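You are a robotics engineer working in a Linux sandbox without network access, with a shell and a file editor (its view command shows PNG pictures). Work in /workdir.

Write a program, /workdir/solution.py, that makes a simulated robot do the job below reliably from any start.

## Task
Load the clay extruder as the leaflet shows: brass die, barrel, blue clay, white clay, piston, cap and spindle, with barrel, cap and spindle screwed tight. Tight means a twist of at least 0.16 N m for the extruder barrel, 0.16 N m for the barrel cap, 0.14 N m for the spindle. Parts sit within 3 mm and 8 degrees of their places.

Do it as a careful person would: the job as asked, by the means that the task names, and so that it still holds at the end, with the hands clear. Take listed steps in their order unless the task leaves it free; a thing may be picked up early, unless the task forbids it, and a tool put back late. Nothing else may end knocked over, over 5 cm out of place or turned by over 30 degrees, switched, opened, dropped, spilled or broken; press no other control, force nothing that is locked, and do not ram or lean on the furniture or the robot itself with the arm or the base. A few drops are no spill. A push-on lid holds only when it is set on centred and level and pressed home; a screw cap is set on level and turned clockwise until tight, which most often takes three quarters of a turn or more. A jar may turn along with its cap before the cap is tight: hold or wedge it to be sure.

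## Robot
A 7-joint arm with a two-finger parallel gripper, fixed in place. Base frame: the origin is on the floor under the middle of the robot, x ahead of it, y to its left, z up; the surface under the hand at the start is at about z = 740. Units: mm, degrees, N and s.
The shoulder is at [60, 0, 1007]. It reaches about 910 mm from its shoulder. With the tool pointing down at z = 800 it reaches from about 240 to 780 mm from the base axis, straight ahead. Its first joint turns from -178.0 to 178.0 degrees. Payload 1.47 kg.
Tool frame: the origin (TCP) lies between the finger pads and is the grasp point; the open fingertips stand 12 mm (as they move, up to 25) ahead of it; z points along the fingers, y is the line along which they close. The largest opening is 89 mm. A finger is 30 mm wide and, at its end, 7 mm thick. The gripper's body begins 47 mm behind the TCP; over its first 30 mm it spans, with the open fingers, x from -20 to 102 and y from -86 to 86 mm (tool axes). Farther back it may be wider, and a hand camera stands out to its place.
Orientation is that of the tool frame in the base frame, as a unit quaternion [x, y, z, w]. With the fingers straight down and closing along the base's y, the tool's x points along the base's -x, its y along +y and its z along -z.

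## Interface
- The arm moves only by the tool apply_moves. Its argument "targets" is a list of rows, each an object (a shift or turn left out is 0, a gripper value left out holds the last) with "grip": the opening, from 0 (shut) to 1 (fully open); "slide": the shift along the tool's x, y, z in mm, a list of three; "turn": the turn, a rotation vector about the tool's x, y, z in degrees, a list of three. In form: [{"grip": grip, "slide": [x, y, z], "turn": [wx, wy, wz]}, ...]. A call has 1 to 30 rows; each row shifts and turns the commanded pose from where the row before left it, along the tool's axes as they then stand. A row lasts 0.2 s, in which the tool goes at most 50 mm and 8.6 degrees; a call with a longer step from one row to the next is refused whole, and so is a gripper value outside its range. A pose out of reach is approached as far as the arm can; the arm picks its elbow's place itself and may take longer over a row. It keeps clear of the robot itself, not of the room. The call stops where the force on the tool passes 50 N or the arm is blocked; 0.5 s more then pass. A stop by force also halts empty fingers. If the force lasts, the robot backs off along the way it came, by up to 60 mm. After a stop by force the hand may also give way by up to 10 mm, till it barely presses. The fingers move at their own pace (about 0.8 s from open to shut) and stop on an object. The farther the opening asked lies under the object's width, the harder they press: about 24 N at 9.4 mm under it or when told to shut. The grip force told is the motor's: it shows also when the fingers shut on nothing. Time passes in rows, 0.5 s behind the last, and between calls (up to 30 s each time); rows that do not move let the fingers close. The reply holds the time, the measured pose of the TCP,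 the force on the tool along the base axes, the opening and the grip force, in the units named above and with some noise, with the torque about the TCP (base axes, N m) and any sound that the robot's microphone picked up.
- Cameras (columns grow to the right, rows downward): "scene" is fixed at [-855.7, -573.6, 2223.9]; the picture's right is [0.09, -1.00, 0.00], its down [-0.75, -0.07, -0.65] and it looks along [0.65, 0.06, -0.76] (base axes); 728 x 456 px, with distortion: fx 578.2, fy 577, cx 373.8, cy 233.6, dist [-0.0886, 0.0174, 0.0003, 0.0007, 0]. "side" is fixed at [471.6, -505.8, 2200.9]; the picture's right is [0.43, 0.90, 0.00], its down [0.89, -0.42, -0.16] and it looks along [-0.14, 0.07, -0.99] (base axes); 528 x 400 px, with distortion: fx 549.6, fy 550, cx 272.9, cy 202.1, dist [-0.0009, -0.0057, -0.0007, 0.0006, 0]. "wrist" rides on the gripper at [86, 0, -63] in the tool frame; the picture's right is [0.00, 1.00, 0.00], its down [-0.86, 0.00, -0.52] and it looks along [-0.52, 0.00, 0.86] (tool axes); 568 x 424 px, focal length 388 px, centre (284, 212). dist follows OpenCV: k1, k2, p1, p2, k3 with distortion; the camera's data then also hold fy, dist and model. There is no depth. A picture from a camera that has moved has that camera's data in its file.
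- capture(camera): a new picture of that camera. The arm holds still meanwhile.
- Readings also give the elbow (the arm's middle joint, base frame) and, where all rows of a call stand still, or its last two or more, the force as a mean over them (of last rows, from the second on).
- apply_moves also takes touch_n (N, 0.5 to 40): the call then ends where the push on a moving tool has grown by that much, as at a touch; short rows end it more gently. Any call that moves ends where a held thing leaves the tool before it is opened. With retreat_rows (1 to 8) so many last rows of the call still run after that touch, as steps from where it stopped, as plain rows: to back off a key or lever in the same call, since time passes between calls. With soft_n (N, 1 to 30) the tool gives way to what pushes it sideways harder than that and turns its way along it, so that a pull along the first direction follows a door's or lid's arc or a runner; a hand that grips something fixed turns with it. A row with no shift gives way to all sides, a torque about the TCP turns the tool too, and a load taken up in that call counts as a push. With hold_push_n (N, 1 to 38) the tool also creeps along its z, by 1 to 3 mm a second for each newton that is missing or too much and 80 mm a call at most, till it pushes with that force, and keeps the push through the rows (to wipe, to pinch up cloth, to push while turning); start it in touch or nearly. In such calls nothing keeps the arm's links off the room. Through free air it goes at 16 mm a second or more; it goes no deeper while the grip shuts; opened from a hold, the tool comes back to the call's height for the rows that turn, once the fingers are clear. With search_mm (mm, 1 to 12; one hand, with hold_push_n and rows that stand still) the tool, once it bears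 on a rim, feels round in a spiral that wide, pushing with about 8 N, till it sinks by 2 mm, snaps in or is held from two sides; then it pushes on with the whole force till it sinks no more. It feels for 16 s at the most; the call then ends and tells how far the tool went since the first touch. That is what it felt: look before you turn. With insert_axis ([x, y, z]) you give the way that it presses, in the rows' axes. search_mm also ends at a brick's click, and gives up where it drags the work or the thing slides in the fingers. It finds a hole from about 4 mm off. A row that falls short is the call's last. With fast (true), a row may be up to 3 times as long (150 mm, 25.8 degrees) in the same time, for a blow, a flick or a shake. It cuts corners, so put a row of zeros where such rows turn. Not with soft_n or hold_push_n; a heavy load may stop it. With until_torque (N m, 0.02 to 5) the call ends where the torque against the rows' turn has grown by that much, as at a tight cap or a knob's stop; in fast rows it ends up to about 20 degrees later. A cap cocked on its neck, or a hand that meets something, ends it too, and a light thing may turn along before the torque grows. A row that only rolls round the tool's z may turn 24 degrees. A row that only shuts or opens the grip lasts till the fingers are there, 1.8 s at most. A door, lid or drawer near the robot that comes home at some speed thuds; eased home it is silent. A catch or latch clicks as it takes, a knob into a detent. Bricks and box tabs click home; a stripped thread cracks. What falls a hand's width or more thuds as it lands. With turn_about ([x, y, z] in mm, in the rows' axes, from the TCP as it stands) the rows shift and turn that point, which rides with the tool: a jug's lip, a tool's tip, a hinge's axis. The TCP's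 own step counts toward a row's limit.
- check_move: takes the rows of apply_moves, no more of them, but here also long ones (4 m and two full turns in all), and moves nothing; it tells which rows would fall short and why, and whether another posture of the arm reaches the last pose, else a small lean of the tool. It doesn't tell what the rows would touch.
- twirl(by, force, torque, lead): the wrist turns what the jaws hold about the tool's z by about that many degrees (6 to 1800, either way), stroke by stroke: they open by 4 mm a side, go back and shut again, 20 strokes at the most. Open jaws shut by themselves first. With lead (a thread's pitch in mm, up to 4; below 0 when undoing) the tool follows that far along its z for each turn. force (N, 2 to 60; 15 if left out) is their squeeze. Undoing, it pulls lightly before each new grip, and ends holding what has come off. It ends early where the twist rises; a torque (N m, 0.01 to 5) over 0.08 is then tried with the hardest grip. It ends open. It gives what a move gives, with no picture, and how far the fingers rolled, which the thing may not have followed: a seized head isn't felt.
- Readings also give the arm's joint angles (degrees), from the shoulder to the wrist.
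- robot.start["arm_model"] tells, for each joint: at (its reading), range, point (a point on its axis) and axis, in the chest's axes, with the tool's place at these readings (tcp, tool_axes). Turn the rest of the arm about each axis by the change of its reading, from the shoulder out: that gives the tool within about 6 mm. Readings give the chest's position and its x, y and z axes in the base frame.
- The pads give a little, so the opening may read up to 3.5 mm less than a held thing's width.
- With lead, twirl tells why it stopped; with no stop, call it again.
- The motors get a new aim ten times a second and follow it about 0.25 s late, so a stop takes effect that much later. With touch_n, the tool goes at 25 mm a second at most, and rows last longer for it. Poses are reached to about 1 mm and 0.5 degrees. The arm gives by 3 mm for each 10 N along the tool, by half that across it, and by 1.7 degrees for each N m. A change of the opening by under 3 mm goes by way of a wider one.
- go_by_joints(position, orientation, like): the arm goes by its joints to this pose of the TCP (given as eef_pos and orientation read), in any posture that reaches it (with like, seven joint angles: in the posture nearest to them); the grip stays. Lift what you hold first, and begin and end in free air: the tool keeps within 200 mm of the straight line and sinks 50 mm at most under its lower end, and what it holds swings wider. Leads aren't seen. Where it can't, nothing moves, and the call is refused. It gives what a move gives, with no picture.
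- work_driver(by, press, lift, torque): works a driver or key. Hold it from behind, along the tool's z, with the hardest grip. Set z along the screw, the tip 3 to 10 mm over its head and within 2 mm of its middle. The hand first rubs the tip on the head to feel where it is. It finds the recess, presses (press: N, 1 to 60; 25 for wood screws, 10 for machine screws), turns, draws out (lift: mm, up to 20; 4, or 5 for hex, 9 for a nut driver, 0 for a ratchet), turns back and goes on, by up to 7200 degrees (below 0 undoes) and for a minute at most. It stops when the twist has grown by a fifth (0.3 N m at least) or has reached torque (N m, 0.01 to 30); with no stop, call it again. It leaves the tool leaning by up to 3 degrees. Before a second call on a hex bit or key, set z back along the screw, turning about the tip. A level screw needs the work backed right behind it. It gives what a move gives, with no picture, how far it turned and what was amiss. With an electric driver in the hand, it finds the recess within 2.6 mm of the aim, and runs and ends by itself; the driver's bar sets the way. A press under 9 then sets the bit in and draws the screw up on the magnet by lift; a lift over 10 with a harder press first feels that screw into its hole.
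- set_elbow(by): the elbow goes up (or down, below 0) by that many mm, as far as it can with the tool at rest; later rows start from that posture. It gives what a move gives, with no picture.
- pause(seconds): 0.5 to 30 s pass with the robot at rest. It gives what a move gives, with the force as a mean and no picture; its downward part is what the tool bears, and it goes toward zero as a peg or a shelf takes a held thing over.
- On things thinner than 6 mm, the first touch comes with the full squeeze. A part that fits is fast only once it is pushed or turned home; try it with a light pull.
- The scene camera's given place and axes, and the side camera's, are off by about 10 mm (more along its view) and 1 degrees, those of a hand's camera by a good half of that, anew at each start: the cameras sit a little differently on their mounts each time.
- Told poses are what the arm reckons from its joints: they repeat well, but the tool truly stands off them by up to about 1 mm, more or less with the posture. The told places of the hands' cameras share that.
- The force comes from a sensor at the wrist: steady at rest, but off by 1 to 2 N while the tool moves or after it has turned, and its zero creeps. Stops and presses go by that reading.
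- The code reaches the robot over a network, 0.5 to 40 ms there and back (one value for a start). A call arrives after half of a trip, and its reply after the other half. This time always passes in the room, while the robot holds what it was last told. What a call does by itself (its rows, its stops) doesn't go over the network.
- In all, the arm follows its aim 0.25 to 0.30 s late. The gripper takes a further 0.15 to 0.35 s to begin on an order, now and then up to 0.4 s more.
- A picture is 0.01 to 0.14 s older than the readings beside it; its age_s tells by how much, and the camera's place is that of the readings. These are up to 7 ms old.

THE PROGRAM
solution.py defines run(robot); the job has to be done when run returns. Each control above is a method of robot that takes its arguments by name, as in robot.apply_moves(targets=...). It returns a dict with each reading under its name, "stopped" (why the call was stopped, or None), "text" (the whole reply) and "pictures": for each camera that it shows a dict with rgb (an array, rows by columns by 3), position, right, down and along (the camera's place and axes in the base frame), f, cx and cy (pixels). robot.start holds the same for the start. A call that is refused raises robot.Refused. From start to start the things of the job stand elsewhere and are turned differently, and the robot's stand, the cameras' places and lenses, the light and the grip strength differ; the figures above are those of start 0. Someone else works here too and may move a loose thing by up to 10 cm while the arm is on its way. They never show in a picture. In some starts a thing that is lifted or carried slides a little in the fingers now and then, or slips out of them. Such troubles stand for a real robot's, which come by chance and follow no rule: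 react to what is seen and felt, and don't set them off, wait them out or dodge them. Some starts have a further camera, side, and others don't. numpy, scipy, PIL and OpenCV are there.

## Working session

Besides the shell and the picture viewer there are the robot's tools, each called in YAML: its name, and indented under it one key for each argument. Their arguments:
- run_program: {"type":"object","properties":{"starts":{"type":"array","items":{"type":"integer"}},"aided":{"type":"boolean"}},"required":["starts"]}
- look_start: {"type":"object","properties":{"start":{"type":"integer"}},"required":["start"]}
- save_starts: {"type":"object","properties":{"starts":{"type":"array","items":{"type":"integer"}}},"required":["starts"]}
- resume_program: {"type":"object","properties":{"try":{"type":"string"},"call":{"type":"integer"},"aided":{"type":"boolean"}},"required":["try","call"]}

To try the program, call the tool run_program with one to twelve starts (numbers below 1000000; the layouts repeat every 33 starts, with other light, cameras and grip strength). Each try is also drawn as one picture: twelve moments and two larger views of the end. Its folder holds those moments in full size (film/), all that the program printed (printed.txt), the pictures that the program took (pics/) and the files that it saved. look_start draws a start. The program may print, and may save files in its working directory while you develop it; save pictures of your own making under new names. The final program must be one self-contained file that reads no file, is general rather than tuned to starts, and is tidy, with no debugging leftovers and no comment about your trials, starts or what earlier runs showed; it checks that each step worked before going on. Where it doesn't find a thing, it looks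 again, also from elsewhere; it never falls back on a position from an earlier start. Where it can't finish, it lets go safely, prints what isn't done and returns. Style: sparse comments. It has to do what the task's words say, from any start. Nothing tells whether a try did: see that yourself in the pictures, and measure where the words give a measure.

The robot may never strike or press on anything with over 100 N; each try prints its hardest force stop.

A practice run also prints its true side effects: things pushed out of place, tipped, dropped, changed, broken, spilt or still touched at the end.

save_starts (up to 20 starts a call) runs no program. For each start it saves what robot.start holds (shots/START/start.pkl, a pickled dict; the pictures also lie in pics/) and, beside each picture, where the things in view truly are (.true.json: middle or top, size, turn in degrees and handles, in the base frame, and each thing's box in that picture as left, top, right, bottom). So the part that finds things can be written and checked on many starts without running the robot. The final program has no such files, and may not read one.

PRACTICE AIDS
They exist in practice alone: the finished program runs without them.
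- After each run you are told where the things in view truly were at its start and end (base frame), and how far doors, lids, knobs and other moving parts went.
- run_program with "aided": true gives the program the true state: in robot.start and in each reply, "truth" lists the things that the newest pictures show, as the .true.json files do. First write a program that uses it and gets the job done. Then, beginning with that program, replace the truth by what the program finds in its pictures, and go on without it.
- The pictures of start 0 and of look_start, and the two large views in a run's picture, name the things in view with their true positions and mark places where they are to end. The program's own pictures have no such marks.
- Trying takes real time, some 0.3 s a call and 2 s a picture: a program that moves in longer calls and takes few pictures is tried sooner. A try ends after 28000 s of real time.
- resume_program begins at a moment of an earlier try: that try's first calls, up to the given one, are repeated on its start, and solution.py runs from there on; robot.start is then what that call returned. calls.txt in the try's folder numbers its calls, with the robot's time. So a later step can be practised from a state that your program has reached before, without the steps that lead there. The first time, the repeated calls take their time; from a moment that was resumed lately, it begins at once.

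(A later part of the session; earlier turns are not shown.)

```bash
cd /workdir; cat dev/mk.sh; wc -l src/*.py dev/dbg.py
```

```text
#!/bin/bash
cd /workdir
if [ "$1" = final ]; then cat src/[a-z]_*.py | grep -v '#D$' > solution.py; else cat src/[a-z]_*.py dev/dbg.py > solution.py; fi
python3 -m py_compile solution.py && wc -l solution.py
   66 src/a_geom.py
  202 src/b_view.py
  172 src/c_find.py
   81 src/d_arm.py
  140 src/e_room.py
  361 src/f_job.py
   38 dev/dbg.py
 1060 total
```

```bash
cd /workdir; cat src/a_geom.py src/b_view.py
```

```text
"""Loads the clay extruder: die, barrel, blue clay, white clay, piston, cap, spindle."""
from dataclasses import dataclass

import cv2
import numpy as np
from scipy.optimize import least_squares, minimize
from scipy.spatial.transform import Rotation as Rot

TABLE = 740.0
UP = np.array([0.0, 0.0, 1.0])
SHOULDER = np.array([60.0, 0.0, 1007.0])
CAMERA = np.array([86.0, 0.0, -63.0])
GAZE = np.array([-0.5164, 0.0, 0.8564])
FLIP = np.diag([1.0, -1.0, -1.0])
OPEN = 88.8

# The stand's boss: height of its top over the table, outer and inner radius.
BOSS_TOP, BOSS_RADII = 74.0, (18.5, 10.5)


def wrap(angle):
    return (angle + 180) % 360 - 180


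def unit(v):
    return v / (np.linalg.norm(v, axis=-1, keepdims=True) + 1e-12)


def dot(a, b):
    return (a * b).sum(-1)


def square_to(v, axis):
    return unit(v - dot(v, axis)[..., None] * axis)


def heading(angle):
    angle = np.radians(angle)
    return np.stack([np.cos(angle), np.sin(angle), np.zeros_like(angle)], -1)


def bearing(v):
    return np.degrees(np.arctan2(v[1], v[0]))


def azimuth(p):
    return bearing(p[:2] - SHOULDER[:2])


def level(p, z):
    return np.array([p[0], p[1], z], float)


def attitude(yaw, tilt=0.0, lean=0.0):
    """Tool axes: x towards yaw, the fingers swung from straight down towards x by tilt."""
    return Rot.from_euler('ZXY', [yaw, lean, -tilt], degrees=True).as_matrix() @ FLIP


def angles(R):
    yaw, lean, tilt = Rot.from_matrix(R @ FLIP).as_euler('ZXY', degrees=True)
    return np.array([yaw, -tilt, lean])


def circle(centre, radius, n=72):
    return centre + radius * heading(np.arange(n) * 360 / n)


class View:
    """A wrist picture. The shared array `mount` corrects the camera's told place and axes."""

    def __init__(self, picture, mount, gap=OPEN):
        self.mount, self.gap, self.fields = mount, gap, {}
        self.focal = picture['f']
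        self.middle = np.array([picture['cx'], picture['cy']])
        u, _, vt = np.linalg.svd(np.column_stack([picture[k] for k in ('right', 'down', 'along')]))
        self.told_axes, self.told_place = u @ vt, np.array(picture['position'], float)
        self.image = cv2.GaussianBlur(picture['rgb'].astype(np.float32), (0, 0), 0.7)
        self.size = np.array(self.image.shape[1::-1])
        self.update()

    def update(self):
        self.axes = self.told_axes @ Rot.from_rotvec(self.mount[3:], degrees=True).as_matrix()
        self.place = self.told_place + self.told_axes @ self.mount[:3]

    def pixel(self, points):
        q = (points - self.place) @ self.axes
        return q[..., :2] / np.maximum(q[..., 2:], 1.0) * self.focal + self.middle

    def point(self, uv, z):
        rays = np.concatenate([(uv - self.middle) / self.focal, np.ones(uv.shape[:-1] + (1,))], -1) @ self.axes.T
        return self.place + rays * ((z - self.place[2]) / rays[..., 2:])

    def sample(self, uv, image=None):
        image = self.image if image is None else image
        flat = uv.astype(np.float32).reshape(-1, uv.shape[-2], 2)
        out = [cv2.remap(image, flat[i:i + 30000], None, cv2.INTER_LINEAR, borderMode=cv2.BORDER_REPLICATE)
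               for i in range(0, len(flat), 30000)]
        return np.concatenate(out).reshape(uv.shape[:-1] + image.shape[2:])

    def shows(self, uv):
        """Whether pixels are in the picture and clear of the fingers."""
        u, v = uv[..., 0], uv[..., 1]
        fingers = (v > 260) & (np.abs(u - self.middle[0]) > 1.45 * self.gap)
        return (u > 1) & (v > 1) & (u < self.size[0] - 2) & (v < self.size[1] - 2) & ~fingers

    def match(self, points, tangents, shifts, blur):
        """For each shift of a curve, how much of it lies on edges of its direction, and how much is in view.

        Points without a tangent ask for texture of any direction.
        """
        if blur not in self.fields:
            self.fields[blur] = edge_field(self.image, blur)
        middle = points + shifts.mean(0)
        tx, ty = unit(self.pixel(middle + 0.5 * tangents) - self.pixel(middle)).T
        uv = self.pixel(points + shifts[:, None])
        field, seen = self.sample(uv, self.fields[blur]), self.shows(uv)
        wanted = np.column_stack([ty * ty - tx * tx, -2 * tx * ty, 0.6 * ~tangents.any(1)])
        return (dot(field, wanted) * seen).sum(1), seen.sum(1)


def edge_field(image, blur=0):
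    """Edge direction as a doubled angle, of length near 1 on clear edges of either polarity, and texture."""
    gx = cv2.Sobel(image, cv2.CV_32F, 1, 0) / 8
    gy = cv2.Sobel(image, cv2.CV_32F, 0, 1) / 8
    energy, noise = dot(gx, gx) + dot(gy, gy), 4 + (0.03 * image.mean(-1)) ** 2
    scale = (cv2.dilate(energy, np.ones((5, 5), np.uint8)) if blur else energy) + noise
    field = np.dstack([(dot(gx, gx) - dot(gy, gy)) / scale, 2 * dot(gx, gy) / scale, energy / (energy + 3 * noise)])
    return cv2.GaussianBlur(field, (0, 0), blur) * max(1, blur) ** 0.75 if blur else field


def tones(image):
    """Log lightness, redness and yellowness."""
    r, g, b = np.moveaxis(np.log(image + 8), -1, 0)
    return np.stack([(r + g + b) / 3, r + b - 2 * g, (r + g) / 2 - b], -1)


class Grid:
    """A level raster on which pictures are laid flat at a chosen height."""

    def __init__(self, centre, half, pitch=1.5, yaw=0.0):
        self.pitch = pitch
        x, y = np.meshgrid(*[np.arange(-h, h + pitch / 2, pitch) for h in np.broadcast_to(half, 2)])
        self.xy = (centre + x[..., None] * heading(yaw) + y[..., None] * heading(yaw + 90))[..., :2]

    def lay(self, view, z):
        uv = view.pixel(np.dstack([self.xy, np.full(self.xy.shape[:2], z)]))
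        return view.sample(uv), view.shows(uv)

    def polar(self, radius):
        n = int(radius / self.pitch + 3)
        y, x = np.mgrid[-n:n + 1, -n:n + 1] * self.pitch
        return np.hypot(x, y), np.arctan2(y, x)

    def mean(self, image, inner, outer):
        r, _ = self.polar(outer)
        kernel = ((r >= inner) & (r <= outer)).astype(np.float32)
        return cv2.filter2D(image.astype(np.float32), -1, kernel / kernel.sum(), borderType=cv2.BORDER_CONSTANT)

    def rings(self, image, radii):
        r, phi = self.polar(max(radii))
        kernel = sum(np.exp(-0.5 * ((r - q) / (0.8 * self.pitch)) ** 2) / q for q in radii)
        kernel /= kernel.sum()
        field = edge_field(image)
        return (cv2.filter2D(field[..., 0], -1, kernel * np.cos(2 * phi))
                + cv2.filter2D(field[..., 1], -1, kernel * np.sin(2 * phi)))

    def peaks(self, score, count):
        tops = np.flatnonzero(score >= cv2.dilate(score, np.ones((int(14 / self.pitch) * 2 + 1,) * 2, np.uint8)))
        tops = tops[np.argsort(-score.flat[tops])[:count]]
        return [(self.xy.reshape(-1, 2)[i], float(score.flat[i])) for i in tops]


def spot_boss(view, around=None, reach=400):
    """The best place for a steel ring on a red plate, and its score."""
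    z = TABLE + BOSS_TOP
    grid = Grid(view.point(view.middle, z) if around is None else around, reach + 35, 1.0 if reach < 100 else 1.5)
    image, seen = grid.lay(view, z)
    red = tones(grid.lay(view, z - 14)[0])[..., 1]
    red = np.clip((red - np.median(tones(view.image)[..., 1])) / 0.3, 0, 1)
    plate = np.clip(grid.mean(red, 21, 29) / 0.6, 0, 1)
    steel = np.clip(1.6 - 1.6 * grid.mean(red, 0, 10), 0, 1)
    xy, score = grid.peaks(grid.rings(image, BOSS_RADII) * plate * steel * (grid.mean(seen, 0, 30) > 0.98), 1)[0]
    return level(xy, z), score


class Shape:
    """Stacked cylinders (from, to, radius, depth of six lobes), further circles (height, radius), a thread."""

    def __init__(self, tubes, marks=(), thread=0):
        self.thread = np.arange(1, thread, 0.7)[:, None]
        self.tubes = [(*tube, 0)[:4] for tube in tubes]
        self.rings = [(h, r, lobe) for *ends, r, lobe in self.tubes for h in ends] + [(*mark, 0) for mark in marks]

    def outline(self, foot, axis, eye):
        """Points and tangents of the edges that can be seen from eye."""
        side = unit(np.cross(axis, eye - foot))
        front = np.cross(side, axis)
        tips = unit(np.cross(axis, UP)) if abs(axis[2]) < 0.3 else side
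        points, tangents = [], []
        for h, r, lobe in self.rings:
            phi = np.linspace(0, 2 * np.pi, int(2.5 * r) + 4, endpoint=False)[:, None]
            out = np.cos(phi) * tips + np.sin(phi) * np.cross(axis, tips)
            points.append(foot + h * axis + (r + lobe * np.cos(6 * phi)) * out)
            tangents.append(unit(r * np.cross(axis, out) - 6 * lobe * np.sin(6 * phi) * out))
        for low, high, r, lobe in self.tubes:
            c = r / max((eye - foot) @ front, 1e-6)
            for sign in (-1, 1) if c < 0.8 else ():
                out = sign * (r + lobe) * tips if lobe else r * (c * front + sign * np.sqrt(1 - c * c) * side)
                heights = np.arange(low + 1, high, 2.0)[:, None]
                points.append(foot + heights * axis + out)
                tangents.append(np.tile(axis, (len(heights), 1)))
        points, tangents = np.vstack(points), np.vstack(tangents)
        rays = (points - foot)[:, None] + unit(eye - points)[:, None] * np.geomspace(1, 120, 24)[:, None]
        h = rays @ axis
        r = np.linalg.norm(rays - h[..., None] * axis, axis=-1)
        hidden = np.any([(h > low + 0.1) & (h < high - 0.1) & (r < radius - 0.1)
                         for low, high, radius, _ in self.tubes], (0, 2))
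        return np.vstack([points[~hidden], foot + self.thread * axis]), np.vstack([tangents[~hidden], 0 * self.thread * axis])

    def score(self, views, foot, axis, shifts=np.zeros((1, 3)), blur=0.7):
        hits, seen, least = 0, 0, 0
        for view in views:
            points, tangents = self.outline(foot, axis, view.place)
            hit, count = view.match(points, tangents, shifts, blur)
            hits, seen, least = hits + hit, seen + count, max(least, 0.8 * len(points))
        return hits / np.maximum(seen, least)

    def locate(self, views, foot, axis, reach, directions=np.eye(3)[:2]):
        """The best place for the foot within reach along the directions, and the score there."""
        pixel = min(np.linalg.norm(view.place - foot) / view.focal for view in views)
        for blur, half, step in ((2.0, reach, 2 * pixel), (0.7, 2.5 * pixel, 0.6 * pixel), (0.7, 0.6 * pixel, 0.15 * pixel)):
            shifts = lattice(half, step, len(directions)) @ directions
            scores = self.score(views, foot, axis, shifts, blur)
            foot = foot + shifts[scores.argmax()]
        return foot, float(scores.max())


def lattice(half, step, dimensions=2):
    count = int(np.ceil(half / step))
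    return np.stack(np.meshgrid(*[np.arange(-count, count + 1) * step] * dimensions), -1).reshape(-1, dimensions)


BOSS = Shape([(-0.5, 0, BOSS_RADII[0])], [(0, BOSS_RADII[1])])


def calibrate(views, mount, boss):
    """Fits the camera's mount and the boss's place to where each view shows the boss."""
    sights = []
    for view in views:
        centre, score = spot_boss(view, boss, 25)
        if score > 0.5:
            centre, _ = BOSS.locate([view], centre, UP, 2)
            sights.append((view, view.pixel(centre)))

    def errors(x):
        mount[:] = x[:6]
        out = [x[:3] / 7, x[3:6] / 0.6]
        for view, uv in sights:
            view.update()
            out.append(view.pixel(level(x[6:], boss[2])) - uv)
        return np.concatenate(out)

    x = least_squares(errors, np.append(mount, boss[:2]), loss='soft_l1', f_scale=2).x
    errors(x)
    for view in views:
        view.update()
    return level(x[6:], boss[2]), len(sights)
```

```bash
cd /workdir; cat src/c_find.py src/d_arm.py
```

```text
class Frame:
    """A place on the table with a heading."""

    def __init__(self, origin, yaw):
        self.origin, self.yaw = level(origin, TABLE), yaw
        self.axes = np.column_stack([heading(yaw), heading(yaw + 90), UP])

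    def world(self, local):
        return self.origin + np.asarray(local, float) @ self.axes.T

    def local(self, points):
        return (points - self.origin) @ self.axes


def fit_wires(views, wires, spacing, origin, yaws, shifts, blur):
    """The frame, among those yaws and shifts, in which the polylines lie best on edges."""
    points, tangents = [], []
    for wire in wires:
        for a, b in zip(np.array(wire[:-1], float), np.array(wire[1:], float)):
            count = int(np.ceil(np.linalg.norm(b - a) / spacing))
            points += [a + (b - a) * (i + 0.5) / count for i in range(count)]
            tangents += [unit(b - a)] * count
    best = (-1.0, None)
    for yaw in yaws:
        frame = Frame(origin, yaw)
        moves = shifts @ frame.axes.T[:2]
        hits, seen = np.sum([v.match(frame.world(points), tangents @ frame.axes.T, moves, blur) for v in views], 0)
        scores = hits / (seen + len(points))
        if scores.max() > best[0]:
            best = (float(scores.max()), Frame(origin + moves[scores.argmax()], yaw))
    return best


def span(middle, half, step):
    return middle + lattice(half, step, 1)[:, 0]


def along_x(offsets):
    return np.column_stack([offsets, np.zeros(len(offsets))])


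def find_stand(views, boss):
    """The stand's frame: origin under the boss, x towards its foot plate."""
    wires = [[(31, -32, 8), (31, -59, 8), (84, -59, 8), (84, 59, 8), (31, 59, 8), (31, 32, 8)],
             [(0, -31.5, 60), (45.5, -31.5, 60), (45.5, 31.5, 60), (0, 31.5, 60)]]
    return fit_wires(views, wires, 4, boss, np.arange(0, 360, 1.5), np.zeros((1, 2)), 2.0)[1]


def find_table(views, stand):
    """The table's frame, on its near edge with x towards the wall, and its depth."""
    edge = [[(0, -450, 0), (0, 450, 0)]]
    _, near = fit_wires(views, edge, 15, stand.origin, span(stand.yaw, 8, 0.5), along_x(np.arange(-330, -90, 2)), 2.0)
    _, far = fit_wires(views, edge, 8, stand.origin, [near.yaw], along_x(np.arange(230, 480, 2)), 2.0)
    return near, float(near.local(far.origin)[0])


def find_easel(views, table, depth):
    """The frame of the leaflet's easel, on its lower edge with x towards its back."""
    board = [[(0, -210, 3), (0, 210, 3), (152, 210, 264), (152, -210, 264), (0, -210, 3)]]
    shifts = np.array([(x, y) for x in np.arange(-190, 120, 8) for y in np.arange(-560, 561, 8)])
    start = table.world([depth - 220, 0, 0])
    _, frame = fit_wires(views, board, 40, start, span(table.yaw, 30, 3), shifts, 4.0)
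    score, frame = fit_wires(views, board, 10, frame.origin, span(frame.yaw, 3, 0.5), lattice(10, 2), 2.0)
    return frame if score > 0.2 else None


def find_rack(views, die):
    """The frame of the rack in one of whose four holes the die sits."""
    top = [[(-105, -26, 36), (105, -26, 36), (105, 26, 36), (-105, 26, 36), (-105, -26, 36)]]
    return fit_wires(views, top, 5, die, np.arange(0, 180, 1.5), along_x([-75, -25, 25, 75]), 2.0)[1]


@dataclass(eq=False)
class Part:
    """A part to be loaded. Heights on it run along its axis from its foot, the end that goes in first."""
    name: str
    shape: Shape
    width: float       # between the fingers
    hold: float        # the fingers reach down to this height on it
    face: tuple        # height and radius of the disc that shows its colour
    tone: tuple        # that colour, relative to the table's
    spread: tuple
    mouth: float       # height over the table of the rim that it enters
    seat: float        # height over the table of its foot when loaded
    pitch: float = 0
    torque: float = 0
    foot: np.ndarray = None
    axis: np.ndarray = None

    def point(self, height):
        return self.foot + height * self.axis

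    def likeness(self, tone):
        return 1 / (1 + (((tone - self.tone) / self.spread) ** 2).sum(-1) / 5) ** 2


def make_parts():
    """The parts in the leaflet's order."""
    slug = Shape([(0, 27, 15.5)])
    return [
        Part('brass die', Shape([(0, 14, 9), (14, 23.6, 17.9)]), 36, 15.7, (23.6, 17.9),
             (-0.1, -0.55, 0.75), (0.5, 0.25, 0.3), 74, 60),
        Part('barrel', Shape([(0, 26, 25), (26, 104.6, 20.4)], [(104.6, 17.4)]), 41, 68, (104.6, 17.4),
             (-0.7, 0.06, -0.12), (0.45, 0.12, 0.18), 74, 60, 3, 0.25),
        Part('blue clay', slug, 31, 10, (27, 15.5), (-0.3, 0.12, -0.66), (0.45, 0.15, 0.18), 165, 84),
        Part('white clay', slug, 31, 10, (27, 15.5), (0.28, 0.05, -0.15), (0.22, 0.1, 0.1), 165, 111),
        Part('piston', Shape([(0, 22, 16)]), 32, 8, (22, 16), (0, -0.53, 0.75), (0.4, 0.22, 0.25), 165, 138),
        Part('cap', Shape([(0, 21.3, 26), (21.3, 29.6, 11.2)], [(30, 6.3)]), 52, 4, (21.3, 26),
             (-0.75, 0.07, -0.3), (0.4, 0.12, 0.2), 165, 151, 3, 0.25),
        Part('spindle', Shape([(0, 68, 4.7), (68, 88, 22.8, 2.7)], [(20.5, 5), (24, 5)], 60), 51, 68, (78, 22.8),
             (-0.5, 0.8, 0.3), (0.5, 0.28, 0.22), 181, 160, 4, 0.22),
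    ]


def tone_map(views, grid, bare, z):
    """The median tone at height z over the views, relative to that of the bare table round about."""
    layers = []
    for view in views:
        table, seen = grid.lay(view, TABLE)
        if (seen & bare).sum() * grid.pitch ** 2 > 5000:
            table[~(seen & bare)] = np.median(table[seen & bare], 0)
            table = cv2.medianBlur(table.astype(np.uint8), int(110 / grid.pitch) * 2 + 1).astype(np.float32)
            image, seen = grid.lay(view, z)
            layers.append(np.where(seen[..., None], tones(image) - tones(table), np.inf))
    if not layers:
        return np.full(grid.xy.shape[:2] + (3,), 9.0)
    layers = np.sort(layers, axis=0)
    count = np.isfinite(layers).sum(0)
    pick = [np.take_along_axis(layers, np.maximum(i, 0)[None], 0)[0] for i in ((count - 1) // 2, count // 2)]
    return np.where(count > 0, (pick[0] + pick[1]) / 2, 9.0)


def nearest_views(views, point, count=4):
    views = [v for v in views if v.shows(v.pixel(circle(point, 15, 6))).all()]
    return sorted(views, key=lambda v: np.linalg.norm(v.place - point))[:count]


def fit_lying(part, views, centre, yaws):
    """The best level pose of a part whose face is near centre."""
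    best = None
    for reach, blur, step in ((10, 2.0, 2.5), (2.4, 0.7, 0.8), (0.6, 0.7, 0.3)):
        shifts = np.pad(lattice(reach, step), ((0, 0), (0, 1)))
        tried = [(part.shape.score(views, centre - part.face[0] * heading(a), heading(a), shifts, blur), a) for a in yaws]
        best, yaw = max(tried, key=lambda t: t[0].max())
        centre, yaws = centre + shifts[best.argmax()], span(yaw, 3 * step / 1.25, step / 1.25)
    return centre - part.face[0] * heading(yaw), heading(yaw), float(best.max())


def spot(part, views, grid, bare, free, rest, lying=False):
    """Places for a part, best first, as (score, foot, axis). rest is the height of its foot."""
    z = rest + (0 if lying else part.face[0])
    colour = grid.mean(part.likeness(tone_map(views, grid, bare, z + (8 if lying else 0))), 0, 12)
    promise = colour * (free & (colour > 0.1))
    if not lying and promise.any():
        rim = circle(level((0, 0), z), part.face[1], 20)
        shifts = np.pad(grid.xy[promise > 0], ((0, 0), (0, 1)))
        hits, seen = np.sum([v.match(rim, unit(np.cross(UP, rim)), shifts, 2.0) for v in views], 0)
        promise[promise > 0] = np.minimum(promise[promise > 0], 0.5) * hits / (seen + len(rim))
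    found = []
    for xy, value in grid.peaks(promise, 8 if lying else 4):
        near = nearest_views(views, level(xy, z))
        if value <= 0 or not near:
            continue
        if lying:
            foot, axis, edges = fit_lying(part, near, level(xy, z), np.arange(0, 360, 8))
        else:
            axis, (foot, edges) = UP, part.shape.locate(near, level(xy, rest), UP, 6)
        there = np.linalg.norm(grid.xy - (foot + part.face[0] * axis)[:2], axis=-1).argmin()
        found.append((edges * min(1.0, colour.flat[there] / 0.5), foot, axis))
    return sorted(found, key=lambda f: -f[0])


class Trouble(Exception):
    """A step did not go as planned."""


def sweep(p0, e0, p1, e1, step=45.0, swing=False):
    """Poses from one place and set of angles to another, straight or swinging round the shoulder."""
    turn = wrap(azimuth(p1) - azimuth(p0))
    r0, r1 = (np.linalg.norm((p - SHOULDER)[:2]) for p in (p0, p1))
    length = np.linalg.norm([np.radians(turn) * max(r0, r1), r1 - r0, p1[2] - p0[2]] if swing else p1 - p0)
    count = max(1, int(np.ceil(max(length / step, np.abs(e1 - e0).sum() / 8.3))))
    poses = []
    for t in np.arange(1, count + 1) / count:
        p = p0 + t * (p1 - p0)
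        if swing:
            p = level(SHOULDER + (r0 + t * (r1 - r0)) * heading(azimuth(p0) + t * turn), p[2])
        poses.append((p, attitude(*(e0 + t * (e1 - e0)))))
    return poses


def unwound(p, R):
    """The angles of R, with the yaw counted so that the last joint stays in its range."""
    e = angles(R)
    e[0] = azimuth(p) + wrap(e[0] - azimuth(p))
    return e


class Arm:
    def __init__(self, robot):
        self.robot = robot
        self.read(robot.start)

    def read(self, reply):
        self.reply = reply
        self.p = np.array(reply['eef_pos'], float)
        self.R = Rot.from_quat(reply['orientation']).as_matrix()
        self.gap = reply['finger_gap']
        dbg_reply(self, reply)  #D
        return reply['stopped']

    def angles(self):
        e = angles(self.R)
        near = azimuth(self.p) - self.reply['joint angles'][6]
        e[0] = near + wrap(e[0] - near)
        return e

    def follow(self, poses, opening=None, **options):
        """Goes through the poses; returns why the arm stopped, or None."""
        rows, p, R = [], self.p, self.R
        for q, S in poses:
            row = {'slide': (R.T @ (q - p)).tolist(), 'turn': Rot.from_matrix(R.T @ S).as_rotvec(degrees=True).tolist()}
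            if opening is not None:
                row['grip'] = opening / OPEN
            rows.append(row)
            p, R = q, S
        for i in range(0, len(rows), 30):
            stopped = self.read(self.robot.apply_moves(targets=rows[i:i + 30], **options))
            if stopped:
                return stopped
        return None

    def shift(self, p, R=None, step=45.0, **options):
        """A straight move with at most a small turn."""
        e0 = self.angles()
        e1 = e0 if R is None else e0 + wrap(angles(R) - e0)
        return self.follow(sweep(self.p, e0, np.asarray(p, float), e1, step), **options)

    def settle(self, p, R):
        for _ in range(3):
            if np.linalg.norm(self.p - p) < 0.45 and np.abs(self.R - R).max() < 0.007:
                break
            self.shift(p, R)

    def grip(self, opening):
        self.read(self.robot.apply_moves(targets=[{'grip': min(opening / OPEN, 1.0)}]))

    def picture(self):
        reply = self.robot.capture(camera='wrist')
        dbg_picture(self, reply)  #D
        return reply['pictures']['wrist']
```

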